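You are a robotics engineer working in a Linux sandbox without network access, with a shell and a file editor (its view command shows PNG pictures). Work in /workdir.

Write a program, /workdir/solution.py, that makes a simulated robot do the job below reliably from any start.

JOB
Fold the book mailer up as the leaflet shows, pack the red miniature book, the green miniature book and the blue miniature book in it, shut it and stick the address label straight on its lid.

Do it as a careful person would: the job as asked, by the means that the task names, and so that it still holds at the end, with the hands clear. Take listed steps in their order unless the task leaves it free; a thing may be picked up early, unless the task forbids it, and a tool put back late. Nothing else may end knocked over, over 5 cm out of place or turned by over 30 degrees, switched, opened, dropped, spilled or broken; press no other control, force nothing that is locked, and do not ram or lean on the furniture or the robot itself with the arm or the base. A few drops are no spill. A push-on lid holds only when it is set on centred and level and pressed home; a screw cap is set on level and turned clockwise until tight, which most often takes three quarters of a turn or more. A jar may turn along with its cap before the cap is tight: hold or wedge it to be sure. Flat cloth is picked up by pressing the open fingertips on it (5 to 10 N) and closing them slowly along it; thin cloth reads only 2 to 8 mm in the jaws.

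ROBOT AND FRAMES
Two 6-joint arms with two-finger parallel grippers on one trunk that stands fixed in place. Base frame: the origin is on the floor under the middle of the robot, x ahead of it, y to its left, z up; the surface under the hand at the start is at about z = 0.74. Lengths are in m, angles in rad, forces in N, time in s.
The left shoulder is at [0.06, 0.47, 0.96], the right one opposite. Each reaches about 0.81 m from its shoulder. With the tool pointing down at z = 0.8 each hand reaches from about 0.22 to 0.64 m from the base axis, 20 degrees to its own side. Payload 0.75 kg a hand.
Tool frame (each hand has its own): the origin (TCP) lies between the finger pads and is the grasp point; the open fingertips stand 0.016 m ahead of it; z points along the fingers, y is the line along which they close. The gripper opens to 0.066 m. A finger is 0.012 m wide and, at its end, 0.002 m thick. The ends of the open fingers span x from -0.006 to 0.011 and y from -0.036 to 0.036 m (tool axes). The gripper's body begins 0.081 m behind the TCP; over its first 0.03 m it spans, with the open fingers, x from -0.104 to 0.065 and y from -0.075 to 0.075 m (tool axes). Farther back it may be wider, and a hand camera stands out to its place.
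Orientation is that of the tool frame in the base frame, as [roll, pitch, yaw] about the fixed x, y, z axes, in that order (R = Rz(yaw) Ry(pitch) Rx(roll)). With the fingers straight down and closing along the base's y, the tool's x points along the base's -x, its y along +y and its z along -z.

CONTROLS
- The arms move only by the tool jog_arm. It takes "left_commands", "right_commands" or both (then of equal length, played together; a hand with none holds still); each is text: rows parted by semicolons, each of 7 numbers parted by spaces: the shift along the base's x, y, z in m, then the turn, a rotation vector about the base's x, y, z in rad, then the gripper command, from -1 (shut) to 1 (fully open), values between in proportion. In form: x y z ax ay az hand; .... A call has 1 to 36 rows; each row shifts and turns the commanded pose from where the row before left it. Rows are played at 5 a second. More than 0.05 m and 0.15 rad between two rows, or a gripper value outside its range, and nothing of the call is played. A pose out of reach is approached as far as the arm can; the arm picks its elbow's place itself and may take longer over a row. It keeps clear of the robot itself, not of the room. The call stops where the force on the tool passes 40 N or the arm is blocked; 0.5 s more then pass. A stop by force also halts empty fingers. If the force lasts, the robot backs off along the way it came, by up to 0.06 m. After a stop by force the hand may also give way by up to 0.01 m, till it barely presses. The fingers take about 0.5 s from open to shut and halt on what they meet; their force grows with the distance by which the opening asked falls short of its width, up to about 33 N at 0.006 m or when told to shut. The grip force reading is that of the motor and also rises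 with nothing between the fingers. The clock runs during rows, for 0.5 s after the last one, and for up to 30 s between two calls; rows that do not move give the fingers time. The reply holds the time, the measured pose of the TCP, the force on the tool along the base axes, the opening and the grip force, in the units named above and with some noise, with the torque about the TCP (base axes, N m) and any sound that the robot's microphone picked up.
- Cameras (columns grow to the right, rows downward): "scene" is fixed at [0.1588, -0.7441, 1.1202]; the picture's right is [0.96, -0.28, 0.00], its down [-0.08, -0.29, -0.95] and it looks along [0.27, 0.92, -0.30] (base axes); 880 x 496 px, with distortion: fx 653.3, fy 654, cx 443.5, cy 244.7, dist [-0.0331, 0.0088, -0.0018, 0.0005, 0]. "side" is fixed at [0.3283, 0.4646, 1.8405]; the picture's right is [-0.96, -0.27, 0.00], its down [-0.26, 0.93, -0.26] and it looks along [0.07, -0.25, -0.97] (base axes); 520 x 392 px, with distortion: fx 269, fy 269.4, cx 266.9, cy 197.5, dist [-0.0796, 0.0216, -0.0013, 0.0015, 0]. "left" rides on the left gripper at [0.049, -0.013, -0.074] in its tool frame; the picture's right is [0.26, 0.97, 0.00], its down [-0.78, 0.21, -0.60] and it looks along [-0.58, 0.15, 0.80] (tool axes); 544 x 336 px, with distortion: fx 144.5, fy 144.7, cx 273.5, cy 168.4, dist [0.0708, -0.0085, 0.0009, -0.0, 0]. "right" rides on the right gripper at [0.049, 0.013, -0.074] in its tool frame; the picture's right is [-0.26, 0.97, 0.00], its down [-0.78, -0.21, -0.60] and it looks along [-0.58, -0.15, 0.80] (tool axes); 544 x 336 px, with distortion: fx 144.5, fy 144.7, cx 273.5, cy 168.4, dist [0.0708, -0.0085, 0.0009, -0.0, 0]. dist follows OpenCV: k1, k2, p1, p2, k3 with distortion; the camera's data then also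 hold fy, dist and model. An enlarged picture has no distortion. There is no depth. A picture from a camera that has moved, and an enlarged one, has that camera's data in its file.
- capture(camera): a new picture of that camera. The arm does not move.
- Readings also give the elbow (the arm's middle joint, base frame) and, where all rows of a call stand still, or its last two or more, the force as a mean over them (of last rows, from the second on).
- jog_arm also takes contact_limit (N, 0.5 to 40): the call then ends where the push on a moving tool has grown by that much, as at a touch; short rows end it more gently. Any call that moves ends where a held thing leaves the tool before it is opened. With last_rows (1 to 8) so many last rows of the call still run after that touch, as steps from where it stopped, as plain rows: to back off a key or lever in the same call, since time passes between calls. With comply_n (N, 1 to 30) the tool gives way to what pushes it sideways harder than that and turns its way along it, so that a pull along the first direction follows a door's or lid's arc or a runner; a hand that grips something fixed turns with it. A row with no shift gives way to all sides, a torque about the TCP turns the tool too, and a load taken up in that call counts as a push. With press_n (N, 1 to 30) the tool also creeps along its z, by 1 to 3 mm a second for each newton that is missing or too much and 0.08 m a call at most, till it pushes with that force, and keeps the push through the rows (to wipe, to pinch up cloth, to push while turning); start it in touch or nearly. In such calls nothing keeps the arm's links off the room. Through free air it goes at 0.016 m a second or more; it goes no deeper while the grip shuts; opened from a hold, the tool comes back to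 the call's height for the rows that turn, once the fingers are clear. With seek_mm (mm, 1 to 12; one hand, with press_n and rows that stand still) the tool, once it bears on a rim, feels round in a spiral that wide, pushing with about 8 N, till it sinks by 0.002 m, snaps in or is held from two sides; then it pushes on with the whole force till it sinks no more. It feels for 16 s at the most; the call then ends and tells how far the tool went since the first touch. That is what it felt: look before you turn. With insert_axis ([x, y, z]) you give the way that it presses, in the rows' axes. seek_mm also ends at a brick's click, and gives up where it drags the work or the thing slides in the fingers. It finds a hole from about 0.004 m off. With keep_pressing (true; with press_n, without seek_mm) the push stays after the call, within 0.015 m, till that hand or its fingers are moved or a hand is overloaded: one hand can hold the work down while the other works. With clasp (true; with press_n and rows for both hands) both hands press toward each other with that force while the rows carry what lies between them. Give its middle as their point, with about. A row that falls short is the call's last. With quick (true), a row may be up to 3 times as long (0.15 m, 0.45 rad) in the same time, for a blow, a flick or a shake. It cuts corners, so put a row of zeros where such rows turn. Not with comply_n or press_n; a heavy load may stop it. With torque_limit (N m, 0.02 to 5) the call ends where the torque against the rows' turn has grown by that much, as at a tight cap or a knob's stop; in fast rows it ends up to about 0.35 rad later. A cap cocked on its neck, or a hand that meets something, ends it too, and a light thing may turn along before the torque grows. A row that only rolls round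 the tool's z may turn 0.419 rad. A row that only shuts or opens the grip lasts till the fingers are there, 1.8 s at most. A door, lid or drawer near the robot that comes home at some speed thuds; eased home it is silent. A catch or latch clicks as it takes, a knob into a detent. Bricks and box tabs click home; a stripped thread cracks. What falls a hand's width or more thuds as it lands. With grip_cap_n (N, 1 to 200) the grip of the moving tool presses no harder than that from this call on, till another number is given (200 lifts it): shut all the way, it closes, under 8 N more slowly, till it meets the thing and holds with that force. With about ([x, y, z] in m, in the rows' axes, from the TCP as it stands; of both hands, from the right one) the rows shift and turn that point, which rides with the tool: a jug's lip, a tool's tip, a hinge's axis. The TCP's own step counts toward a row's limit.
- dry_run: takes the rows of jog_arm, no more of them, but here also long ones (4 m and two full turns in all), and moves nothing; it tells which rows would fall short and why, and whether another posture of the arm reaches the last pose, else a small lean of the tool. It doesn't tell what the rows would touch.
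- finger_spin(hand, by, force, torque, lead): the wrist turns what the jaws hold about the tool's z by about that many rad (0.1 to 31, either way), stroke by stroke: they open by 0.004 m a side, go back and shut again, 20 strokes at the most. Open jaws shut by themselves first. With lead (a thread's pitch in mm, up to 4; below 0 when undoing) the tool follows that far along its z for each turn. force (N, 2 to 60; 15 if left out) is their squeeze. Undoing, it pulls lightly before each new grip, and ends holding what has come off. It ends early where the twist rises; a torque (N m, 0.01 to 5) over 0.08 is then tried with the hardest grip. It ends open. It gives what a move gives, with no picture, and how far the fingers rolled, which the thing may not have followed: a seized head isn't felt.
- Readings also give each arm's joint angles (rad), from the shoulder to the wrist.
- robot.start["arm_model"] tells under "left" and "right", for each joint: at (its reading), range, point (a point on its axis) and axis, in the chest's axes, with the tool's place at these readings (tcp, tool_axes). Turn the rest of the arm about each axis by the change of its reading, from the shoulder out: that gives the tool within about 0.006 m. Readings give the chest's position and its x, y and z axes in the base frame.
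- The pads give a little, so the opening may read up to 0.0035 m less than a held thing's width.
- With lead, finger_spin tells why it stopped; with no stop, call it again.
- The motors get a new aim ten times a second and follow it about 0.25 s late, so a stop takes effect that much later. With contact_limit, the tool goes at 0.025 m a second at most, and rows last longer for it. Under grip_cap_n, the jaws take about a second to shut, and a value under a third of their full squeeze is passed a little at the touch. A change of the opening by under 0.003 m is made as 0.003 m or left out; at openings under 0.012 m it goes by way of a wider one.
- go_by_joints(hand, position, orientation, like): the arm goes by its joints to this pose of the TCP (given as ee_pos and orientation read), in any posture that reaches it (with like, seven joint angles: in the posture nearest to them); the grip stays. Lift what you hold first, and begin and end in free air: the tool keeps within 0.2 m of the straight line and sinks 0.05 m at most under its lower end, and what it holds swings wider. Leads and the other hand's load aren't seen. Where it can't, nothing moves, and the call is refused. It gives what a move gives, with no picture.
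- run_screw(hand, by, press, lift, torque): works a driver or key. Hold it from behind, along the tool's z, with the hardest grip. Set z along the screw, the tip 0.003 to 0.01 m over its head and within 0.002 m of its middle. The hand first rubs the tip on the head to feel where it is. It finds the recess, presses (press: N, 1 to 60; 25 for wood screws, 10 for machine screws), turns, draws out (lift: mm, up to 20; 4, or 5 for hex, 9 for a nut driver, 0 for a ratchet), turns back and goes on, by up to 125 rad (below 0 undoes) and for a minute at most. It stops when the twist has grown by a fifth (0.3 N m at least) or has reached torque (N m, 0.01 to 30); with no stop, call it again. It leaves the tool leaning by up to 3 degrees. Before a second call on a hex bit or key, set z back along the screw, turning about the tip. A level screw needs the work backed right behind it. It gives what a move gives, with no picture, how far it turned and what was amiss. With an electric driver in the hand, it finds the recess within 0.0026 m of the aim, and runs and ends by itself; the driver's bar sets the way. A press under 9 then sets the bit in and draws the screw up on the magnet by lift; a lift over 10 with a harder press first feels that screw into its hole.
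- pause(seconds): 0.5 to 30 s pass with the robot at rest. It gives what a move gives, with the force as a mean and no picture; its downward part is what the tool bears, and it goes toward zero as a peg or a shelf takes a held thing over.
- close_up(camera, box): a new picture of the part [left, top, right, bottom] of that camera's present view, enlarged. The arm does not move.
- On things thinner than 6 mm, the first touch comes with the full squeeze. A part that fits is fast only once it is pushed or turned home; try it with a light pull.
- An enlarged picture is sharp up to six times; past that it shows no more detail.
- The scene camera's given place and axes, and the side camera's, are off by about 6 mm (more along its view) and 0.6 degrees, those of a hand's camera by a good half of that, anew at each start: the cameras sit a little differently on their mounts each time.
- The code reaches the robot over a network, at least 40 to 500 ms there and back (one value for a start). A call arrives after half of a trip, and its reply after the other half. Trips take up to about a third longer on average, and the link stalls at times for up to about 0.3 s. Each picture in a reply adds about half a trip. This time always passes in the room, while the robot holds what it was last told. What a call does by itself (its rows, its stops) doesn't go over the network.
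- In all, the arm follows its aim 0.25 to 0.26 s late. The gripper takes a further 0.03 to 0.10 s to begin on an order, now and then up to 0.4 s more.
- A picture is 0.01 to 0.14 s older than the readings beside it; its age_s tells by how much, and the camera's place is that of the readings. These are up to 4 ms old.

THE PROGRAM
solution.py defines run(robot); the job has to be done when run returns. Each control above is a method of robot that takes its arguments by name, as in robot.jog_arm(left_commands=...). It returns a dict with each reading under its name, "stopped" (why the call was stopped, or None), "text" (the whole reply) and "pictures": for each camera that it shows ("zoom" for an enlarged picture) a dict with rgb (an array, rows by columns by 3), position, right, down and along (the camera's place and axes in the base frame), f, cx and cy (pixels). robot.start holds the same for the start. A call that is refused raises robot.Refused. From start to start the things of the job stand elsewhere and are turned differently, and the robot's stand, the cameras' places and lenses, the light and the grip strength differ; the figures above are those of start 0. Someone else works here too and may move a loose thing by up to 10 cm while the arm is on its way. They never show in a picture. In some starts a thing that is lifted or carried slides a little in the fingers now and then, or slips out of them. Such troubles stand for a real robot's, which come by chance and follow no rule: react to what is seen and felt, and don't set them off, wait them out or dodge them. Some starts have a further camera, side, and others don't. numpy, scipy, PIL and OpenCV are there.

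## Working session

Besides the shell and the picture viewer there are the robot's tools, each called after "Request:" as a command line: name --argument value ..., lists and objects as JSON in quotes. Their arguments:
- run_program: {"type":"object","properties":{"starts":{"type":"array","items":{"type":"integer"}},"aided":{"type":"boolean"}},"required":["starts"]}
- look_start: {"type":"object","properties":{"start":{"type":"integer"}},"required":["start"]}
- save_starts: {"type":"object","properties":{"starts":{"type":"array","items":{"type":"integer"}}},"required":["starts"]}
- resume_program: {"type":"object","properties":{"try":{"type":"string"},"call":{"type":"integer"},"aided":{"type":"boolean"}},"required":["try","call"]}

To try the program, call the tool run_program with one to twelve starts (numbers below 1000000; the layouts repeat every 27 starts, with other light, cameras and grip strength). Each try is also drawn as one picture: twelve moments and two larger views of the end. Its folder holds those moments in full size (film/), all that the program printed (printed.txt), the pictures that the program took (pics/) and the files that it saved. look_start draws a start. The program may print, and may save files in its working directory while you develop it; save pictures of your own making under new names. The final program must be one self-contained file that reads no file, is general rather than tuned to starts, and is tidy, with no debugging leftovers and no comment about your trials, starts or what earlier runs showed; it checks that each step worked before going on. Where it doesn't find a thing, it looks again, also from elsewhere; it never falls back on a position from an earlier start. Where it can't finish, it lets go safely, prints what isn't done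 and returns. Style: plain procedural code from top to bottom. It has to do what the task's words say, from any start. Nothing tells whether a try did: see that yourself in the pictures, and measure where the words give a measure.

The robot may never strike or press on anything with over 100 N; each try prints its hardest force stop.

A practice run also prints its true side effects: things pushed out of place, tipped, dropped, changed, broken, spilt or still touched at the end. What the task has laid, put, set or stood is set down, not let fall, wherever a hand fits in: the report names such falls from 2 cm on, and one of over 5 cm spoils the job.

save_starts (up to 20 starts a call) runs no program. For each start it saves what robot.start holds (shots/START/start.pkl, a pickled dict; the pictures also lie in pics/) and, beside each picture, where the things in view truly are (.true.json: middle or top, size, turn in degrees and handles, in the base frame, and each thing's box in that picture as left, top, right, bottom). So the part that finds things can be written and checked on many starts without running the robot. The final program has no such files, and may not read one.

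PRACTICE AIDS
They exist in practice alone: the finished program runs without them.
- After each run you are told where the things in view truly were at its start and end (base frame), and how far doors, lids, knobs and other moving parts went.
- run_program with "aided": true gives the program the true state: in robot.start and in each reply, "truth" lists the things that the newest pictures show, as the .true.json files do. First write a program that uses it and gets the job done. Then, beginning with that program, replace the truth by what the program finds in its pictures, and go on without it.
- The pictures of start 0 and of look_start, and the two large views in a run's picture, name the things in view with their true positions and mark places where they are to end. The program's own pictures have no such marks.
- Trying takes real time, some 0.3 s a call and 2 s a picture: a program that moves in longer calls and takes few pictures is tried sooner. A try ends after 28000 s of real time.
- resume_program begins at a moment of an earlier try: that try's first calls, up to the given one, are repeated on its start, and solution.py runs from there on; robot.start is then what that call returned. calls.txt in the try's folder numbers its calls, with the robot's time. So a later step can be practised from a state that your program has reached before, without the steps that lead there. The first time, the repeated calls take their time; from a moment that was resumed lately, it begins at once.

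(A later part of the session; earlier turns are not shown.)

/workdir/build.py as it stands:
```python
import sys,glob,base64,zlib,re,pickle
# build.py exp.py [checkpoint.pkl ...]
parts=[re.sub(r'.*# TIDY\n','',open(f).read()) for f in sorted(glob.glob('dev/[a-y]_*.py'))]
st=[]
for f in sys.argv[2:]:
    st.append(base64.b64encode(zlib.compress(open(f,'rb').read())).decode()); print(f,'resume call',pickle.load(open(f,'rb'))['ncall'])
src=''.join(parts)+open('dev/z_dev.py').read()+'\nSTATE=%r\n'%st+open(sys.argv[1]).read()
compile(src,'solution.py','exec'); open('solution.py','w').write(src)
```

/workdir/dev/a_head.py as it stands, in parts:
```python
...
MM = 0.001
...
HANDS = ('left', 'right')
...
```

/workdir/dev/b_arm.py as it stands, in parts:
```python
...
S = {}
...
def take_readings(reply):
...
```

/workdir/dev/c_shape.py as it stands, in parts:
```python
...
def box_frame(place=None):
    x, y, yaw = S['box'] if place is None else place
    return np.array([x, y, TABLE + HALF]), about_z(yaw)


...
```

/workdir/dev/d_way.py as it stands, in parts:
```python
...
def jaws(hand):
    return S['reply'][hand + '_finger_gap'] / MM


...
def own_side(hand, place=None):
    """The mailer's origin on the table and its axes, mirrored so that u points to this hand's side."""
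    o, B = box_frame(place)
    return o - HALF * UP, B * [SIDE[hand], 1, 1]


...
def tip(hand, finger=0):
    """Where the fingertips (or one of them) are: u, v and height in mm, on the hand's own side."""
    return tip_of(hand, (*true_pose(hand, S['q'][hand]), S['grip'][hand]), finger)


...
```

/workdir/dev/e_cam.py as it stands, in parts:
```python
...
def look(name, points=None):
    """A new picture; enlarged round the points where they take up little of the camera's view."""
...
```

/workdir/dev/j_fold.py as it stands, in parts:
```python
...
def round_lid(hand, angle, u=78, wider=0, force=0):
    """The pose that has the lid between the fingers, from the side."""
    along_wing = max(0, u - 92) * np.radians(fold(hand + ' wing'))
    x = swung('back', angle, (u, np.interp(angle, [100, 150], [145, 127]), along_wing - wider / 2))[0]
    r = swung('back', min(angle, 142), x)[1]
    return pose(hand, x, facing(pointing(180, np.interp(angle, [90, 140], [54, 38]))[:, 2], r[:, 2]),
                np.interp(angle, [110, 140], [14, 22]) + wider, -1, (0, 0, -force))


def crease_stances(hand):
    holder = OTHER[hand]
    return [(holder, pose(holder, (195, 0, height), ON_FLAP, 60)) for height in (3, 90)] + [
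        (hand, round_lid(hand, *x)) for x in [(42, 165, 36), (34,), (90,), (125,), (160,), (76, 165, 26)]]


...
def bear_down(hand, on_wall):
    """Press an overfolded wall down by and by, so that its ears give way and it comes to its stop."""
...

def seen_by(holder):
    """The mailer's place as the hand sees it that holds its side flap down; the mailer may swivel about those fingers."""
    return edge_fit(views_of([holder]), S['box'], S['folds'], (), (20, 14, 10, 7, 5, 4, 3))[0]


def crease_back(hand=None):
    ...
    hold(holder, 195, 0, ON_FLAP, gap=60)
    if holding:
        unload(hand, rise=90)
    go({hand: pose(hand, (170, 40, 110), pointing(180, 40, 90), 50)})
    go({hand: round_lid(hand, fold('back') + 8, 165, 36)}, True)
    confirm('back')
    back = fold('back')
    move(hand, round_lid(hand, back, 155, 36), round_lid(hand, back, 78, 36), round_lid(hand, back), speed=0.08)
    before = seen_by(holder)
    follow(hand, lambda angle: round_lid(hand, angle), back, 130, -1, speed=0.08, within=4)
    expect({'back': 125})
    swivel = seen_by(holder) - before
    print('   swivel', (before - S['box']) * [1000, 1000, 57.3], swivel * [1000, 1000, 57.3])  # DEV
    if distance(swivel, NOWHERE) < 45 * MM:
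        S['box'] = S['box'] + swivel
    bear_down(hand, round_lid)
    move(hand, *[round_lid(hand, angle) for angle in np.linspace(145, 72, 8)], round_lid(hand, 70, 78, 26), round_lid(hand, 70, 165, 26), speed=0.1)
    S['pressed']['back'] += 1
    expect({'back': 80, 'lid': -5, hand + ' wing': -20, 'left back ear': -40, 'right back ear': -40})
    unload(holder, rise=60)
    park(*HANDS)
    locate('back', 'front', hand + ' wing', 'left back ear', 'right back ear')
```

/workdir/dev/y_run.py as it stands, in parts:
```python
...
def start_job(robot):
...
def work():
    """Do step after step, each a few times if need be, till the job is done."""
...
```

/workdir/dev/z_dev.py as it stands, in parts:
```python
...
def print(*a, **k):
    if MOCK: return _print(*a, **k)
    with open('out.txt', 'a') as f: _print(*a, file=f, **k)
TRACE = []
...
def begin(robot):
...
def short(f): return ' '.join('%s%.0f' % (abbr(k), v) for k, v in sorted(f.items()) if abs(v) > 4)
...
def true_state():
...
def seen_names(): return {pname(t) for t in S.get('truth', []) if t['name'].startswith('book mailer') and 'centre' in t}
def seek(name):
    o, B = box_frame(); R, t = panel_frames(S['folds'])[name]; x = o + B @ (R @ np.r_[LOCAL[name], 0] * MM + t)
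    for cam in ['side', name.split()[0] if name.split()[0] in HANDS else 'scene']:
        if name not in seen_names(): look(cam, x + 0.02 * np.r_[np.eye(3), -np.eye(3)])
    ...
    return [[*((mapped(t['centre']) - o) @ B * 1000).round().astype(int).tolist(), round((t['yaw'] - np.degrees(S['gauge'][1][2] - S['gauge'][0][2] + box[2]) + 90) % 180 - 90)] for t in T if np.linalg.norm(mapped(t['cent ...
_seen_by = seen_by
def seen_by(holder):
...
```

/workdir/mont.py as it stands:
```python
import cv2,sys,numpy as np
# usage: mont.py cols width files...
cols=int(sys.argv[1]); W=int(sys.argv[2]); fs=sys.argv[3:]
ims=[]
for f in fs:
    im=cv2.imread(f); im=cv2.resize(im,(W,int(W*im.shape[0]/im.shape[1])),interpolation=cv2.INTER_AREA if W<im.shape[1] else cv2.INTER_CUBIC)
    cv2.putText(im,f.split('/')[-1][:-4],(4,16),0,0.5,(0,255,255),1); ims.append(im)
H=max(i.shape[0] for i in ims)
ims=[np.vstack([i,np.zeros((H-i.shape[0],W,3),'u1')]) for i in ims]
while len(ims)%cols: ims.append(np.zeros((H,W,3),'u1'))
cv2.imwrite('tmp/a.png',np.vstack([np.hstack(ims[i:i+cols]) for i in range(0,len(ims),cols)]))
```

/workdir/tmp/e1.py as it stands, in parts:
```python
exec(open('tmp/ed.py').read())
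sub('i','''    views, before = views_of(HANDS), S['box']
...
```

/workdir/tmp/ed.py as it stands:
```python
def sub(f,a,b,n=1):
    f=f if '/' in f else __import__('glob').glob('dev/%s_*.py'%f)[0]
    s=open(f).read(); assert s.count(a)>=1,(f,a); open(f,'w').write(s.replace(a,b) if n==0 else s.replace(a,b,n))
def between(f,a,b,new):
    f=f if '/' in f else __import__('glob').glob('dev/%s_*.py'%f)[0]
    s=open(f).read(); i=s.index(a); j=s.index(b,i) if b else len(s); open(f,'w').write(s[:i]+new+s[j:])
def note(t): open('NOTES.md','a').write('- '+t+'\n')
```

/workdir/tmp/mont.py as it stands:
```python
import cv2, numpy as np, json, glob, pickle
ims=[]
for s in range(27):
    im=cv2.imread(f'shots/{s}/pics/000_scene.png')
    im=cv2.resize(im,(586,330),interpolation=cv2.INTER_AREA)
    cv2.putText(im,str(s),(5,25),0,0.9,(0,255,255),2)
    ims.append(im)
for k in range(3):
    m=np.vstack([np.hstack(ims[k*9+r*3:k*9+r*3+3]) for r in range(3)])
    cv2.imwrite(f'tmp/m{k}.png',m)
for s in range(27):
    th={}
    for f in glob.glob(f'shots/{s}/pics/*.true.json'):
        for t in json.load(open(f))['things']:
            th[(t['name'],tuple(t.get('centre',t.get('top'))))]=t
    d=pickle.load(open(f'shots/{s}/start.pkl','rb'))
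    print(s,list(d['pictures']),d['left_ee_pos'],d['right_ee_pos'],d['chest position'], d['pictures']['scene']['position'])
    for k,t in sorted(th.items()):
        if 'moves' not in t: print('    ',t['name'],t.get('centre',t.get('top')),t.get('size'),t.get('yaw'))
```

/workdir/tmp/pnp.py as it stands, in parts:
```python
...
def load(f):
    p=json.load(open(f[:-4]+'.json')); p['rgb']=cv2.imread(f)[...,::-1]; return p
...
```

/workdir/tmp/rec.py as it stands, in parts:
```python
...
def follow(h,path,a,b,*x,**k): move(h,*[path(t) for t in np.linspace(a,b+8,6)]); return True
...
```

```bash
cd /workdir && for d in runs/121_start*; do echo $d; sed -n '/crease_back\/c/,$p' $d/out.txt | grep -v plan | cut -c1-170; done
```

```text
runs/121_start136
    ~ 141 aise_front/crease_back/c m[1,0,0] n146 s0.74 B31 | e[1,1,0] 
    label [ 370.7 -102.7   75. ] 34.0 0
    label [ 370.7 -102.7   75. ] 34.0 0
   swivel [ 0.5 -0.1 -0.1] [-9.6  0.7  2.4]
   STOP 154 bear_down:1520 stopped in row 2 (left hand): th {'left': 3} ('l', [85, -21, 34], [-1.9, 0.8, 6.3], [32, 30, 116, 78, 31, -158])
    ~ 164 raise_front/crease_back m[-2,-9,3] n392 s0.71 B77 F95 LW-10 LBE-21 RBE-18 | e[1,0,0] 
>> crease the back wall [164, 245s] 407,55,-83 B77 F95 LBE-21 LFE-40 LW-10 L-6 RBE-18 RFE-38
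    ~ 174 crease_back/c m[0,1,0] n166 s0.78 B78 | e[1,0,0] 
    label [ 364.4 -115.9   75. ] 29.2 0
    label [ 364.4 -115.9   75. ] 29.2 0
   swivel [ 1.1  0.1 -0.3] [ 0.6  0.2 -0.3]
    ~ 194 crease_back m[-1,-5,1] n534 s0.76 B79 F82 LW-12 LBE-29 RBE-34 | e[0,0,0] 
>> fold the left back ear in [194, 300s] 404,56,-82 B79 F82 LBE-29 LFE-38 LW-12 L-6 RBE-34 RFE-37
again
    ~ 201 crease_back/c m[0,1,0] n176 s0.82 B81 | e[0,1,0] 
    label [ 363.6 -117.4   75. ] 28.4 0
    label [ 363.6 -117.4   75. ] 28.4 0
   swivel [ 0.3  0.2 -0.1] [-0.1  0.   0. ]
    ~ 224 crease_back m[-1,-6,2] n524 s0.75 B79 F81 LW-12 LBE-30 RBE-37 | e[0,0,0] LBE=-37(+7)
runs/121_start152
    ~ 141 aise_front/crease_back/c m[1,0,0] n159 s0.78 B31 | e[0,0,0] 
    label [381.8 -83.7  75. ] -24.2 0
    label [381.8 -83.7  75. ] -24.2 0
   swivel [ 0.8 -0.5 -0.2] [-13.    0.7   3.3]
   STOP 152 bear_down:1520 stopped in row 3 (left hand): th {'left': 3} ('l', [83, -25, 40], [-4.6, 3.8, 5.9], [33, 27, 119, 81, 28, -158])
   STOP 153 bear_down:1520 stopped in row 5 (left hand): th {'left': 5} ('l', [81, -21, 40], [-1.6, 1.5, 5.1], [33, 27, 119, 84, 28, -162])
    ~ 161 raise_front/crease_back m[-2,-14,4] n426 s0.74 B72 F90 LW1 LBE-4 RBE-4 | e[-1,0,0] LFE=-32(-7)
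>> crease the back wall [161, 237s] 396,61,-80 B72 F90 LBE-4 LFE-39 L-5 RFE-31
    ~ 168 ing/carry/steady_front/c m[1,-1,0] n199 s0.64  | e[1,-1,0] 
    ~ 175 crease_back/bring m[0,1,1] n221 s0.81 tilt0 | e[1,0,0] 
    ~ 188 crease_back/c m[0,1,0] n182 s0.73 B72 | e[0,1,0] 
    label [385.9 -43.1  75. ] -21.4 0
    label [385.9 -43.1  75. ] -21.4 0
   swivel [-0.2  0.   0.2] [ 1.5 -0.2 -0.5]
    ~ 213 crease_back m[-1,-10,2] n472 s0.78 B75 F88 LW-14 LBE-23 RBE-17 | e[1,0,0] 
>> crease the back wall #2 [213, 328s] 393,61,-88 B75 F88 LBE-23 LFE-32 LW-14 L-5 RBE-17 RFE-30
    ~ 221 crease_back/c m[0,1,0] n167 s0.78 B76 | e[0,1,0] 
    label [385.2 -49.1  75. ] -23.4 0
    label [385.2 -49.1  75. ] -23.4 0
   swivel [ 0.6  0.3 -0.1] [ 0.2 -0.  -0.1]
    ~ 244 crease_back m[-1,-7,2] n514 s0.77 B78 F79 LW-16 LBE-47 RBE-40 | e[1,0,0] LBE=-37(-11)
>> fold the left back ear in [244, 384s] 387,61,-86 B78 F79 LBE-47 LFE-30 LW-16 L-5 RBE-40 RFE-29
again
    ~ 254 crease_back/c m[-2,0,0] n153 s0.75 B80 | e[-1,0,0] LBE=-37(-11)
    label [386.5 -52.6  75. ] -25.0 0
    label [386.5 -52.6  75. ] -25.0 0
   swivel [0.5 0.3 0.2] [0.  0.1 0. ]
    ~ 274 crease_back m[2,-1,0] n526 s0.71 B85 F79 RW-24 LBE-45 RBE-42 | e[1,0,0] RW=-16(-8)
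runs/121_start154
    ~ 141 aise_front/crease_back/c m[1,0,0] n169 s0.82 B31 | e[0,1,0] 
    label [375.3 -94.5  75. ] -13.9 0
    label [375.3 -94.5  75. ] -13.9 0
   swivel [-0.4 -0.4  0.1] [-5.   0.6  1.3]
    ~ 162 raise_front/crease_back m[-1,-7,1] n508 s0.74 B82 F83 LW-16 LBE-30 RBE-32 | e[1,0,0] 
>> fold the left back ear in [162, 291s] 404,57,-85 B82 F83 LBE-30 LFE-40 LW-16 RBE-32 RFE-39
again
    ~ 171 crease_back/c m[0,1,0] n127 s0.65 B83 | e[1,1,0] 
    label [ 372.  -101.6   75. ] -16.7 0
    label [ 372.  -101.6   75. ] -16.7 0
   swivel [ 0.7  0.1 -0.2] [-0.2  0.   0. ]
    ~ 194 crease_back m[-1,-6,1] n520 s0.77 B78 F82 LW-12 LBE-29 RBE-40 | e[0,0,0] LBE=-38(+8)
runs/121_start156
    ~ 154 aise_front/crease_back/c m[0,-1,0] n123 s0.75 B31 | e[0,0,0] 
    label [375.2 -26.8  75. ] 37.7 0
    label [375.2 -26.8  75. ] 37.7 0
   swivel [0.1 0.6 0.2] [-3.2 -1.  -0.7]
    ~ 178 raise_front/crease_back m[1,-7,-2] n425 s0.75 B79 F92 RW-12 LBE-17 RBE-17 | e[0,0,0] 
>> crease the back wall [178, 264s] 415,26,-96 B79 F92 LBE-17 LFE-38 L-5 RBE-17 RFE-39 RW-12
    ~ 188 crease_back/c m[0,1,0] n171 s0.75 B80 | e[0,1,0] 
    label [373.3   1.   75. ] 40.6 0
    label [373.3   1.   75. ] 40.6 0
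   swivel [ 1.  -0.5 -0.2] [-0.1 -0.1  0. ]
    ~ 214 crease_back m[-2,-8,2] n527 s0.82 B77 F84 LW-16 LBE-29 RBE-24 | e[1,0,0] 
>> fold the left back ear in [214, 329s] 408,29,-94 B77 F84 LBE-29 LFE-37 LW-16 RBE-24 RFE-38 RW-12
again
    ~ 222 crease_back/c m[-1,1,0] n157 s0.76 B78 | e[0,1,0] 
    label [375.4  -5.1  75. ] 38.5 0
    label [375.4  -5.1  75. ] 38.5 0
   swivel [ 1.4 -0.8 -0.3] [-0.1  0.   0. ]
    ~ 245 crease_back m[-1,-4,1] n520 s0.77 B79 F81 LW-15 LBE-43 RBE-36 | e[0,0,0] LBE=-36(-7)
runs/121_start63
    ~ 176 aise_front/crease_back/c m[1,-2,1] n140 s0.67 B30 | e[1,1,0] 
    label [ 284.  -147.4   75. ] -30.3 0
    label [ 284.  -147.4   75. ] -30.3 0
   swivel [-0.8  0.4  0.1] [-8.8 -1.5  2.3]
    ~ 200 raise_front/crease_back m[-2,-7,2] n536 s0.77 B80 F82 LW-4 LBE-22 RBE-24 | e[0,0,0] 
>> bend the left wing back [200, 284s] 434,60,-69 B80 F82 LBE-22 LFE-39 L-5 RBE-24 RFE-39
again
    ~ 210 crease_back/c m[1,1,0] n216 s0.88 B81 | e[1,1,0] 
    label [ 276.1 -151.3   75. ] -34.3 0
    label [ 276.1 -151.3   75. ] -34.3 0
   swivel [ 0.2  0.2 -0.1] [ 0.1 -0.1 -0. ]
    ~ 230 crease_back m[-1,-5,1] n539 s0.76 B81 F82 LW-11 LBE-40 RBE-35 | e[1,0,0] LBE=-34(-7)
```

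```bash
cd /workdir && sed -n 140,162p runs/121_start152/calls.txt | cut -c1-200; ls runs/121_start152; cat > exp/t.py <<'E'
_crease_back = crease_back
def crease_back(hand=None):
    TRACE.extend(['side'])
    _crease_back(hand)
def run(robot):
    global STOP
    STOP = lambda name, n: name != 'raise the front wall' or n == 2
    robot = begin(robot)
    try:
        work()
    except SystemExit: pass
E
python3 build.py exp/t.py runs/121_start152/ck_082.pkl
```

```text
140 206.1 s capture
141 206.2 s capture
142 209.1 s jog_arm
143 209.2 s capture
144 209.3 s capture
145 213.7 s jog_arm
146 214.7 s jog_arm
147 214.7 s capture
148 214.8 s capture
149 216.4 s jog_arm
150 217.8 s jog_arm
151 219.1 s jog_arm
152 220.1 s jog_arm
153 221.5 s jog_arm
154 226.3 s jog_arm
155 228.2 s jog_arm
156 229.0 s go_by_joints
157 231.1 s jog_arm
158 231.8 s go_by_joints
159 237.9 s jog_arm
160 238.0 s capture
161 238.1 s capture
162 243.5 s jog_arm
calls.txt
ck_033.pkl
ck_083.pkl
ck_161.pkl
ck_213.pkl
ck_244.pkl
film
film.png
log.pkl
out.txt
pics
printed.txt
solution.pyTraceback (most recent call last):
  File "/workdir/build.py", line 6, in <module>
    st.append(base64.b64encode(zlib.compress(open(f,'rb').read())).decode()); print(f,'resume call',pickle.load(open(f,'rb'))['ncall'])
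                                             ~~~~^^^^^^^^
FileNotFoundError: [Errno 2] No such file or directory: 'runs/121_start152/ck_082.pkl'
```

Request:
resume_program --try "121_start152" --call 82 --aided true

```text
start 152: the program crashed; ended at 123 s after 3 calls; force stops 0; side effects: none; picture: runs/122_start152/film.png
truly, at the start (base frame, m): book mailer middle [0.374, 0.081, 0.741], turned -115.0 degrees; miniature book middle [0.492, 0.41, 0.76], turned -76.0 degrees; book mailer inside top [0.378, 0.079, 0.743], turned -115.0 degrees; miniature book middle [0.595, 0.441, 0.76], turned -73.0 degrees; miniature book middle [0.698, 0.473, 0.76], turned -70.0 degrees; address label middle [0.364, -0.325, 0.815], turned -111.0 degrees; book mailer right outer wall middle [0.318, -0.042, 0.741], turned to -0.0 degrees (shut 90.0, open 0.0); book mailer right back ear middle [0.397, -0.065, 0.741], turned to 0.0 degrees (shut 90.0, open 0.0); book mailer right wall top middle [0.303, -0.073, 0.741], turned to -0.0 degrees (shut 90.0, open 0.0); book mailer right inner wall middle [0.289, -0.104, 0.741], turned to -0.0 degrees (shut 90.0, open 0.0); book mailer right front ear middle [0.249, 0.004, 0.741], turned to -0.0 degrees (shut 90.0, open 0.0); book mailer back wall middle [0.45, 0.046, 0.741], turned to -0.0 degrees (shut 90.0, open 0.0); book mailer right lid wing middle [0.475, -0.092, 0.741], turned to 0.0 degrees (shut 90.0, open 0.0); book mailer front wall middle [0.299, 0.115, 0.741], turned to 0.0 degrees (shut 90.0, open 0.0); book mailer lid middle [0.523, 0.012, 0.741], turned to -0.0 degrees (shut 90.0, open 0.0); book mailer left front ear middle [0.351, 0.226, 0.741], turned to -0.0 degrees (shut 90.0,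 open 0.0)
truly, at the end (base frame, m): book mailer middle [0.363, 0.06, 0.741], turned -94.0 degrees; miniature book middle [0.492, 0.41, 0.76], turned -76.0 degrees; book mailer inside top [0.367, 0.06, 0.743], turned -94.0 degrees; miniature book middle [0.595, 0.441, 0.76], turned -73.0 degrees; miniature book middle [0.698, 0.473, 0.76], turned -70.0 degrees; address label middle [0.364, -0.325, 0.815], turned -111.0 degrees; book mailer left inner wall middle [0.376, 0.264, 0.742], turned to -0.0 degrees (shut 90.0, open 0.0); book mailer left wall top middle [0.374, 0.23, 0.742], turned to 0.0 degrees (shut 90.0, open 0.0); book mailer right inner wall middle [0.349, -0.143, 0.742], turned to -0.0 degrees (shut 90.0, open 0.0); book mailer left outer wall middle [0.372, 0.195, 0.742], turned to 0.0 degrees (shut 90.0, open 0.0); book mailer left front ear middle [0.289, 0.188, 0.742], turned to 0.0 degrees (shut 90.0, open 0.0); book mailer right wall top middle [0.352, -0.109, 0.742], turned to -0.0 degrees (shut 90.0, open 0.0); book mailer right outer wall middle [0.354, -0.075, 0.742], turned to 0.0 degrees (shut 90.0, open 0.0); book mailer left back ear middle [0.447, 0.177, 0.758], turned to 0.0 degrees (shut 90.0, open 0.0); book mailer right back ear middle [0.431, -0.067, 0.758], turned to 0.1 degrees (shut 90.0, open 0.0); label feeder middle [0.404, -0.34, 0.777], turned -111.0 degrees
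truly, parts that move: book mailer right outer wall turns from 90 (shut) to 0 (open) degrees: -0 at the start, -0 to -0 on the way, 0 at the end; book mailer right back ear turns from 90 (shut) to 0 (open) degrees: 0 at the start, -0.1 to 0.1 on the way, 0.1 at the end; book mailer right wall top turns from 90 (shut) to 0 (open) degrees: -0 at the start, -0 to -0 on the way, -0 at the end; book mailer right inner wall turns from 90 (shut) to 0 (open) degrees: -0 at the start, -0 to -0 on the way, -0 at the end; book mailer right front ear turns from 90 (shut) to 0 (open) degrees: -0 at the start, -0 to -0 on the way, 0 at the end; book mailer back wall turns from 90 (shut) to 0 (open) degrees: -0 at the start, -0 to 44.3 on the way, 32.9 at the end; book mailer right lid wing turns from 90 (shut) to 0 (open) degrees: 0 at the start, 0 to 0.1 on the way, 0.1 at the end; book mailer front wall turns from 90 (shut) to 0 (open) degrees: 0 at the start, 0 to 0 on the way, 0 at the end
Traceback (most recent call last):
  File "solution.py", line 2710, in run
    start_job(robot)
    ~~~~~~~~~^^^^^^^
  File "solution.py", line 2530, in start_job
    survey()
    ~~~~~~^^
  File "solution.py", line 903, in survey
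    pics = [look(name) for name in S['lens']]
            ~~~~^^^^^^
  File "solution.py", line 749, in look
    return note_arms(S['robot'].capture(camera=name)['pictures'][name], name)
                     ~~~~~~~~~~~~~~~~~~^^^^^^^^^^^^^
  File "solution.py", line 2602, in call
    out = f(**kw)
Refused: no such camera
```

```bash
cd /workdir && sed -n '/crease_back\/c m/,$p' runs/122_start152/out.txt | grep -v label | cut -c1-170
```

```text
sed: can't read runs/122_start152/out.txt: No such file or directory
```

```bash
cd /workdir && sed -i "s/TRACE.extend(\['side'\])/TRACE.extend(['scene', 'right', 'left', 'back', 'left back ear'])/" exp/t.py && python3 build.py exp/t.py runs/121_start152/ck_083.pkl && python3 -c "
import pickle; print(list(pickle.load(open('runs/121_start152/ck_083.pkl','rb'))['lens']))"
```

```text
runs/121_start152/ck_083.pkl resume call 83
['scene', 'right', 'left', 'side']
```

Request:
resume_program --try "121_start152" --call 83 --aided true

```text
start 152: the program ran to its end; ended at 247 s after 175 calls; force stops 0; side effects: none; picture: runs/123_start152/film.png
truly, at the start (base frame, m): book mailer middle [0.374, 0.081, 0.741], turned -115.0 degrees; miniature book middle [0.492, 0.41, 0.76], turned -76.0 degrees; book mailer inside top [0.378, 0.079, 0.743], turned -115.0 degrees; miniature book middle [0.595, 0.441, 0.76], turned -73.0 degrees; miniature book middle [0.698, 0.473, 0.76], turned -70.0 degrees; address label middle [0.364, -0.325, 0.815], turned -111.0 degrees; book mailer right outer wall middle [0.318, -0.042, 0.741], turned to -0.0 degrees (shut 90.0, open 0.0); book mailer right back ear middle [0.397, -0.065, 0.741], turned to 0.0 degrees (shut 90.0, open 0.0); book mailer right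 wall top middle [0.303, -0.073, 0.741], turned to -0.0 degrees (shut 90.0, open 0.0); book mailer right inner wall middle [0.289, -0.104, 0.741], turned to -0.0 degrees (shut 90.0, open 0.0); book mailer right front ear middle [0.249, 0.004, 0.741], turned to -0.0 degrees (shut 90.0, open 0.0); book mailer back wall middle [0.45, 0.046, 0.741], turned to -0.0 degrees (shut 90.0, open 0.0); book mailer right lid wing middle [0.475, -0.092, 0.741], turned to 0.0 degrees (shut 90.0, open 0.0); book mailer front wall middle [0.299, 0.115, 0.741], turned to 0.0 degrees (shut 90.0, open 0.0); book mailer lid middle [0.523, 0.012, 0.741], turned to -0.0 degrees (shut 90.0, open 0.0); book mailer left front ear middle [0.351, 0.226, 0.741], turned to -0.0 degrees (shut 90.0, open 0.0)
truly, at the end (base frame, m): book mailer middle [0.414, 0.06, 0.742], turned -87.0 degrees; miniature book middle [0.492, 0.41, 0.76], turned -76.0 degrees; book mailer inside top [0.418, 0.06, 0.743], turned -87.0 degrees; miniature book middle [0.595, 0.441, 0.76], turned -73.0 degrees; miniature book middle [0.698, 0.473, 0.76], turned -70.0 degrees; address label middle [0.364, -0.325, 0.815], turned -111.0 degrees; book mailer right lid wing middle [0.5, -0.05, 0.851], turned to 0.0 degrees (shut 90.0, open 0.0); book mailer left lid wing middle [0.492, 0.179, 0.849], turned to -17.5 degrees (shut 90.0, open 0.0); book mailer left inner wall middle [0.402, 0.264, 0.742], turned to -0.0 degrees (shut 90.0, open 0.0); book mailer right inner wall middle [0.426, -0.143, 0.742], turned to 0.4 degrees (shut 90.0, open 0.0); book mailer right front ear middle [0.351, -0.062, 0.769], turned to -37.7 degrees (shut 90.0, open 0.0); book mailer left wall top middle [0.404, 0.23, 0.742], turned to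 0.1 degrees (shut 90.0, open 0.0); book mailer left front ear middle [0.337, 0.173, 0.769], turned to -37.8 degrees (shut 90.0, open 0.0); book mailer right wall top middle [0.424, -0.109, 0.742], turned to -0.1 degrees (shut 90.0, open 0.0); book mailer left back ear middle [0.477, 0.183, 0.769], turned to -33.4 degrees (shut 90.0, open 0.0); book mailer left outer wall middle [0.406, 0.195, 0.742], turned to -0.0 degrees (shut 90.0, open 0.0)
truly, parts that move: book mailer right outer wall turns from 90 (shut) to 0 (open) degrees: -0 at the start, -0.4 to 0.5 on the way, -0 at the end; book mailer right back ear turns from 90 (shut) to 0 (open) degrees: 0 at the start, -63 to 0.1 on the way, -33.4 at the end; book mailer right wall top turns from 90 (shut) to 0 (open) degrees: -0 at the start, -0.4 to 0.1 on the way, -0.1 at the end; book mailer right inner wall turns from 90 (shut) to 0 (open) degrees: -0 at the start, -0 to 0.5 on the way, 0.4 at the end; book mailer right front ear turns from 90 (shut) to 0 (open) degrees: -0 at the start, -73.7 to -0 on the way, -37.7 at the end; book mailer back wall turns from 90 (shut) to 0 (open) degrees: -0 at the start, -0 to 34.7 on the way, 34.7 at the end; book mailer right lid wing turns from 90 (shut) to 0 (open) degrees: 0 at the start, 0 to 0 on the way, 0 at the end; book mailer front wall turns from 90 (shut) to 0 (open) degrees: 0 at the start, 0 to 159.9 on the way, 79.7 at the end
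```

```bash
cd /workdir && sed -n '/crease_back\/c m/,$p' runs/123_start152/out.txt | grep -v label | cut -c1-170; echo; for d in runs/11[68]_start* runs/121_*; do echo -n "${d#runs/} "; grep -h "raise_front m.* F[0-9]\|raise_front/crease_back m" $d/out.txt | sed 's/.* m\[/m[/; s/n[0-9]* s[0-9.]*//; s/LFE-40 RFE-40//; s/|.*//' | tr '\n' ' '; echo; done
```

```text
    ~ 162 rease_back/crease_back/c m[1,0,0] n164 s0.77 B31 | e[0,0,0] 
  163 crease_back:1585 box -0,0,-0 B35 F93 LFE-40 LW22 RFE-38 | l [77, 128, 51] g14.0 F[-3, 11, -6]
  169 crease_back:1587 box -1,-6,1 B115 F92 LFE-38 LW-4 RFE-38 | l [87, 3, 73] g18.8 F[1, 6, 3]
  175 crease_back:1587 box -1,-5,1 B136 F91 LFE-38 LW-25 RFE-40 | l [84, -13, 49] g20.4 F[1, 0, 9]
   swivel [-0.1  0.2  0.1] [-4.1  0.2  1. ]
  183 bear_down:1520 box -1,-5,1 B135 F91 LFE-38 LW-26 RFE-40 | l [85, -12, 50] g21.0 F[-5, 9, -4]
  189 bear_down:1520 box -2,-5,1 B141 F92 LBE-8 LFE-38 LW-33 L-5 RBE-8 RFE-40 | l [85, -15, 42] g21.3 F[-1, 3, 13]
  195 bear_down:1520 box -2,-5,1 B145 F91 LBE-18 LFE-38 LW-41 RBE-18 RFE-40 | l [85, -17, 37] g21.3 F[1, 1, 17]
  201 bear_down:1520 box -2,-5,1 B148 F91 LBE-26 LFE-38 LW-42 L-5 RBE-26 RFE-40 | l [84, -19, 33] g21.3 F[3, 1, 25]
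  207 bear_down:1520 box -2,-5,1 B151 F89 LBE-34 LFE-38 LW-43 L-6 RBE-34 RFE-40 | l [84, -20, 30] g21.3 F[5, -1, 28]
  213 bear_down:1520 box -1,-5,1 B154 F81 LBE-48 LFE-38 LW-45 L-9 RBE-48 RFE-40 | l [85, -22, 27] g21.3 F[6, -4, 27]
  219 bear_down:1520 box -1,-5,1 B158 F79 LBE-63 LFE-38 LW-42 L-15 RBE-63 RFE-40 | l [85, -23, 23] g21.6 F[2, 0, 22]
  225 bear_down:1520 box -2,-5,1 B160 F80 LBE-69 LFE-38 LW-40 L-18 RFE-40 | l [85, -24, 21] g21.8 F[0, 1, 20]
  231 crease_back:1594 box -2,-6,1 B79 F79 LBE-34 LFE-40 LW-18 L-5 RBE-34 RFE-38 | l [162, 67, 92] g40.0 F[-2, 11, -7]
  237 crease_back:1597 box -2,-5,1 B79 F79 LBE-33 LFE-40 LW-18 L-5 RBE-33 RFE-38 | r [196, 3, 62] g59.9 F[0, 0, -7]
  243 park:1249 box -2,-6,1 B79 F79 LBE-40 LFE-40 LW-18 L-5 RBE-33 RFE-38 | l [206, -19, 186] g66.1 F[-5, 10, -2]
  251 park:1249 box -2,-5,1 B79 F79 LBE-33 LFE-38 LW-18 L-5 RBE-40 RFE-38 | r [203, -18, 186] g66.1 F[-7, 10, -3]
    ~ 258 /crease_back/crease_back m[-1,-6,1] n501 s0.78 B79 F81 LW-16 LBE-26 RBE-36 | e[0,0,0] LBE=-33(+8)
>> fold the left back ear in [258, 246s] 411,59,-86 B79 F81 LBE-26 LFE-39 LW-16 L-5 RBE-36 RFE-38

116_start129 m[-4,3,-1]  F93  m[2,-11,-3]  B81 F83 RW-10 LBE-32 RBE-28 
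116_start135 m[3,6,1]  F92  m[-2,-13,3]  B82 F84 LW-15 LBE-34 RBE-33 
116_start136 m[3,4,1]  F89  m[-2,-18,5]  B76 F90 LW-14 LBE-19 RBE-16 
116_start137 m[-4,1,-1]  F92 LFE-44 RFE-40 m[3,-11,-3]  B80 F82 RW-11 LBE-27 RBE-23 
116_start138 m[-5,5,-1]  F92  m[2,-9,-2]  B84 F82 RW-19 LBE-27 RBE-26 
116_start140 m[2,10,2]  F87 LFE-40 RFE-18 m[-1,-7,2]  B84 F73 LW-23 LBE-40 RBE-37 
116_start141 m[3,7,2]  F89 LFE-40 RFE-33 m[0,-9,2]  B83 F81 LW-24 LBE-29 RBE-30 
116_start143 m[1,6,0]  F91  m[-2,-9,2]  B84 F82 LW-15 LBE-30 RBE-32 
116_start145 m[-2,5,-1]  F91  m[2,-8,-2]  B85 F83 RW-15 LBE-29 RBE-24 
116_start147 m[-1,1,0]  F92  m[4,-16,-4]  B77 F83 RW-13 LBE-31 RBE-29 
116_start149 m[3,7,2]  F90  m[-1,-12,3]  B79 F81 LW-13 LBE-26 RBE-29 
116_start151 m[-3,5,-1]  F92  m[2,-8,-2]  B84 F83 RW-17 LBE-31 RBE-29 
118_start136 m[-3,2,-1]  F92  m[2,-18,-5]  B78 F94 RW-3 LBE-9 RBE-12 
118_start152 m[4,3,0]  F91  m[2,13,-3]  B88 F96 LW-24 LBE-14 RBE-13 
118_start153 m[3,1,1]  F92 LFE-40 RFE-44 m[-2,-11,3]  B81 F82 LW-14 LBE-26 RBE-25 
118_start154 m[3,5,1]  F92 LFE-40 RFE-44 m[-2,-17,4]  B76 F85 LW-13 LBE-24 RBE-20 
118_start155 m[-4,2,-1]  F92 LFE-36 RFE-40 m[1,-8,-2]  B83 F82 RW-17 LBE-26 RBE-23 
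118_start156 m[-2,7,-1]  F91 LFE-36 RFE-40 m[2,-18,-5]  B76 F94 RW-8 LBE-13 RBE-14 
118_start157 m[-2,6,0]  F92  m[2,-10,-3]  B81 F82 RW-14 LBE-26 RBE-22 
118_start158 m[0,5,0]  F93  m[0,8,2]  B90 F97 RW-24 LBE-15 RBE-12 
118_start159 m[-3,3,-1]  F93  m[2,-8,-2]  B86 F83 RW-16 LBE-29 RBE-26 
118_start160 m[2,5,1]  F91 LFE-40 RFE-36 m[-1,-12,3]  B81 F82 LW-18 LBE-28 RBE-23 
118_start161 m[-2,3,-1]  F93  m[3,-12,-3]  B80 F82 RW-14 LBE-30 RBE-26 
118_start63 m[3,9,2]  F90  m[-1,-9,2]  B82 F82 LW-10 LBE-22 RBE-22 
121_start136 m[4,7,1]  F90   m[-2,-9,3]  B77 F95 LW-10 LBE-21 RBE-18  
121_start152 m[3,8,1]  F89 LFE-40 RFE-33  m[-2,-14,4]  B72 F90 LW1 LBE-4 RBE-4  
121_start154 m[2,4,0]  F93   m[-1,-7,1]  B82 F83 LW-16 LBE-30 RBE-32  
121_start156 m[-4,3,-2]  F92 LFE-36 RFE-40  m[1,-7,-2]  B79 F92 RW-12 LBE-17 RBE-17  
121_start63 m[3,7,0]  F90   m[-2,-7,2]  B80 F82 LW-4 LBE-22 RBE-24  
```

```bash
cd /workdir && cat > exp/t.py <<'E'
def run(robot):
    robot = begin(robot)
    take_readings(robot.pause(seconds=0.5))
    S['truth'] = []
    S['folds'].update(back=140)
    for c in ['scene', 'right', 'left', 'side']: look(c)
    for c in ['back', 'lid', 'left back ear', 'left wing', 'front', 'right back ear']: seek(c)
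    box, folds = true_state(); print('box', box * [1000, 1000, 57.3], short(folds), seen_names())
    S['box'] = box
    o, B = box_frame(); x = o + B @ np.array([-80, 0, 40]) * MM
    for c in ['scene', 'side']: look(c, x + 0.07 * np.r_[np.eye(3), -np.eye(3)])
    for h in HANDS: print(h, tip(h), jaws(h), own_side(h)[1].T @ S['reply'][h + '_wrist_force'])
E
python3 build.py exp/t.py runs/121_start152/ck_161.pkl
```

```text
runs/121_start152/ck_161.pkl resume call 161
```

Request:
resume_program --try "121_start152" --call 151 --aided true

```text
start 152: the program ran to its end; ended at 221 s after 9 calls; force stops 0; side effects: parcel lid is still touched; parcel right inner is still touched; parcel left dust is still touched; picture: runs/124_start152/film.png
truly, at the start (base frame, m): book mailer middle [0.374, 0.081, 0.741], turned -115.0 degrees; miniature book middle [0.492, 0.41, 0.76], turned -76.0 degrees; book mailer inside top [0.378, 0.079, 0.743], turned -115.0 degrees; miniature book middle [0.595, 0.441, 0.76], turned -73.0 degrees; miniature book middle [0.698, 0.473, 0.76], turned -70.0 degrees; address label middle [0.364, -0.325, 0.815], turned -111.0 degrees; book mailer right outer wall middle [0.318, -0.042, 0.741], turned to -0.0 degrees (shut 90.0, open 0.0); book mailer right back ear middle [0.397, -0.065, 0.741], turned to 0.0 degrees (shut 90.0, open 0.0); book mailer right wall top middle [0.303, -0.073, 0.741], turned to -0.0 degrees (shut 90.0, open 0.0); book mailer right inner wall middle [0.289, -0.104, 0.741], turned to -0.0 degrees (shut 90.0, open 0.0); book mailer right front ear middle [0.249, 0.004, 0.741], turned to -0.0 degrees (shut 90.0, open 0.0); book mailer back wall middle [0.45, 0.046, 0.741],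 turned to -0.0 degrees (shut 90.0, open 0.0); book mailer right lid wing middle [0.475, -0.092, 0.741], turned to 0.0 degrees (shut 90.0, open 0.0); book mailer front wall middle [0.299, 0.115, 0.741], turned to 0.0 degrees (shut 90.0, open 0.0); book mailer lid middle [0.523, 0.012, 0.741], turned to -0.0 degrees (shut 90.0, open 0.0); book mailer left front ear middle [0.351, 0.226, 0.741], turned to -0.0 degrees (shut 90.0, open 0.0)
truly, at the end (base frame, m): book mailer middle [0.401, 0.062, 0.741], turned -81.0 degrees; miniature book middle [0.492, 0.41, 0.76], turned -76.0 degrees; book mailer inside top [0.405, 0.063, 0.743], turned -81.0 degrees; miniature book middle [0.595, 0.441, 0.76], turned -73.0 degrees; miniature book middle [0.698, 0.473, 0.76], turned -70.0 degrees; address label middle [0.364, -0.325, 0.815], turned -111.0 degrees; book mailer right inner wall middle [0.435, -0.139, 0.741], turned to 0.2 degrees (shut 90.0, open 0.0); book mailer left lid wing middle [0.36, 0.17, 0.822], turned to -19.8 degrees (shut 90.0, open 0.0); book mailer right wall top middle [0.429, -0.106, 0.741], turned to -0.2 degrees (shut 90.0, open 0.0); book mailer left back ear middle [0.412, 0.186, 0.765], turned to -22.5 degrees (shut 90.0, open 0.0); book mailer left front ear middle [0.319, 0.169, 0.771], turned to -31.9 degrees (shut 90.0, open 0.0); book mailer left outer wall middle [0.379, 0.195, 0.742], turned to 0.0 degrees (shut 90.0, open 0.0); book mailer right outer wall middle [0.423, -0.071, 0.742], turned to 0.0 degrees (shut 90.0, open 0.0); book mailer right back ear middle [0.452, -0.052, 0.765], turned to -22.5 degrees (shut 90.0, open 0.0); book mailer left wall top middle [0.373, 0.229, 0.742], turned to 0.1 degrees (shut 90.0, open 0.0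); book mailer lid middle [0.373, 0.057, 0.817], turned to -23.0 degrees (shut 90.0, open 0.0)
truly, parts that move: book mailer right outer wall turns from 90 (shut) to 0 (open) degrees: -0 at the start, -0.1 to 1.1 on the way, 0 at the end; book mailer right back ear turns from 90 (shut) to 0 (open) degrees: 0 at the start, -22.5 to 0.1 on the way, -22.5 at the end; book mailer right wall top turns from 90 (shut) to 0 (open) degrees: -0 at the start, -0.4 to 0.1 on the way, -0.2 at the end; book mailer right inner wall turns from 90 (shut) to 0 (open) degrees: -0 at the start, -0 to 0.4 on the way, 0.2 at the end; book mailer right front ear turns from 90 (shut) to 0 (open) degrees: -0 at the start, -66.6 to -0 on the way, -31.9 at the end; book mailer back wall turns from 90 (shut) to 0 (open) degrees: -0 at the start, -0 to 125.4 on the way, 125.4 at the end; book mailer right lid wing turns from 90 (shut) to 0 (open) degrees: 0 at the start, 0 to 0 on the way, 0 at the end; book mailer front wall turns from 90 (shut) to 0 (open) degrees: 0 at the start, 0 to 158.1 on the way, 89.2 at the end
```

```bash
cd /workdir && cat runs/124_start152/out.txt; ls runs/124_start152/pics/*.png; python3 mont.py 2 560 $(ls runs/124_start152/pics/*left.png | tail -1) $(ls runs/124_start152/pics/*zoom.png | tail -2)
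```

```text
box [398.4  60.7 -80.5] B146 F89 LBE-22 LFE-32 LW-20 L-23 RBE-22 RFE-31 {'left wing', 'left top', 'right outer', 'lid', 'left front ear', 'right back ear', 'left outer', 'right inner', 'front', 'base', 'right top', 'left back ear'}
left [81.9 -9.9 37.1] 22.7 [10.4 -9.7 26.9]
right [198.3   2.5   2.8] 59.9 [ 0.4 -0.5 21.8]
runs/124_start152/pics/184_scene.png
runs/124_start152/pics/185_right.png
runs/124_start152/pics/186_left.png
runs/124_start152/pics/187_side.png
runs/124_start152/pics/188_zoom.png
runs/124_start152/pics/189_zoom.png
runs/124_start152/pics/190_zoom.png
runs/124_start152/pics/191_zoom.png
```

View /workdir/tmp/a.png

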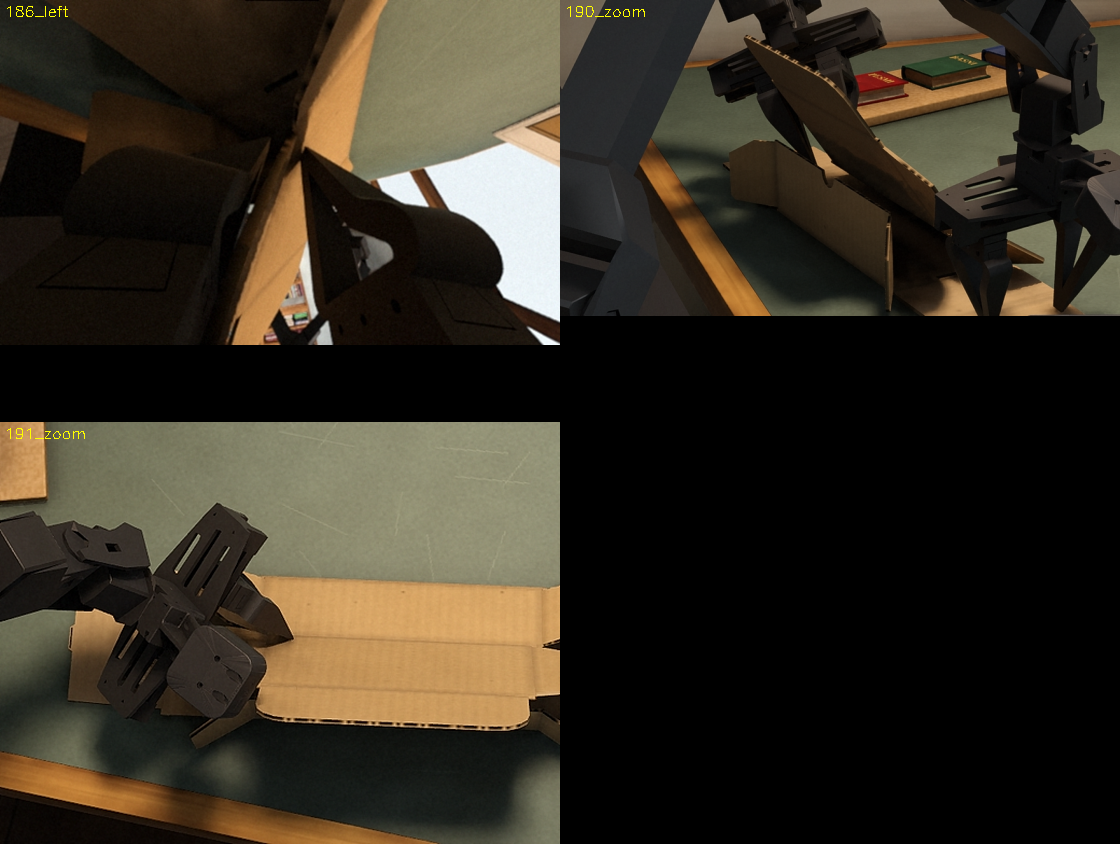

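```bash
cd /workdir && python3 - <<'E'
exec(open('tmp/ed.py').read())
sub('j',"np.interp(angle, [100, 150], [145, 127])","np.interp(angle, [40, 90, 150], [145, 158, 142])")
between('j',"    before = seen_by(holder)\n","    bear_down(hand, round_lid)","    follow(hand, lambda angle: round_lid(hand, angle), back, 130, -1, speed=0.08, within=4)\n")
between('j',"def seen_by(","def crease_back(","")
sub('j',"np.linspace(145, 72, 8)], round_lid(hand, 70, 78, 26), round_lid(hand, 70, 165, 26)","np.linspace(145, 76, 8)], round_lid(hand, 74, 78, 26), round_lid(hand, 74, 165, 26)")
sub('j',"(76, 165, 26)]]","(74, 165, 26)]]")
between('z',"_seen_by = seen_by",None,"")
note("swivel re-aim made it WORSE (box follows fork); reverted. trying fork farther out on lid (158 -> 142)")
E
cat > exp/t.py <<'E'
def run(robot):
    global STOP
    STOP = lambda name, n: not name.startswith(('raise the back', 'raise the front', 'crease the back'))
    robot = begin(robot)
    try:
        start_job(robot)
        try: work()
        except SystemExit: pass
        print('again'); crease_back()
    except Trouble as t: print('trouble', t)
E
python3 build.py exp/t.py && python3 mock.py 3 | tail -3; diff old/dev114/j_fold.py dev/j_fold.py
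```

```text
again
   plan crease_stances right 22 None
time 230.6000000000001
94c94,95
<     x = swung('back', angle, (u, np.interp(angle, [120, 150], [145, 135]), max(0, u - 92) * 0.12 - wider / 2))[0]
---
>     along_wing = max(0, u - 92) * np.radians(fold(hand + ' wing'))
>     x = swung('back', angle, (u, np.interp(angle, [40, 90, 150], [145, 158, 142]), along_wing - wider / 2))[0]
103c104
<         (hand, round_lid(hand, *x)) for x in [(42, 165, 36), (34,), (90,), (125,), (160,), (76, 165, 26)]]
---
>         (hand, round_lid(hand, *x)) for x in [(42, 165, 36), (34,), (90,), (125,), (160,), (74, 165, 26)]]
159c160
<     return fold('back') > 76 and fold('left back ear') + fold('right back ear') < -32
---
>     return fold('back') > 76 and fold('left back ear') + fold('right back ear') < -43
180c181
<     move(hand, *[round_lid(hand, angle) for angle in np.linspace(145, 78, 8)], round_lid(hand, 76, 78, 26), round_lid(hand, 76, 165, 26), speed=0.1)
---
>     move(hand, *[round_lid(hand, angle) for angle in np.linspace(145, 76, 8)], round_lid(hand, 74, 78, 26), round_lid(hand, 74, 165, 26), speed=0.1)
```

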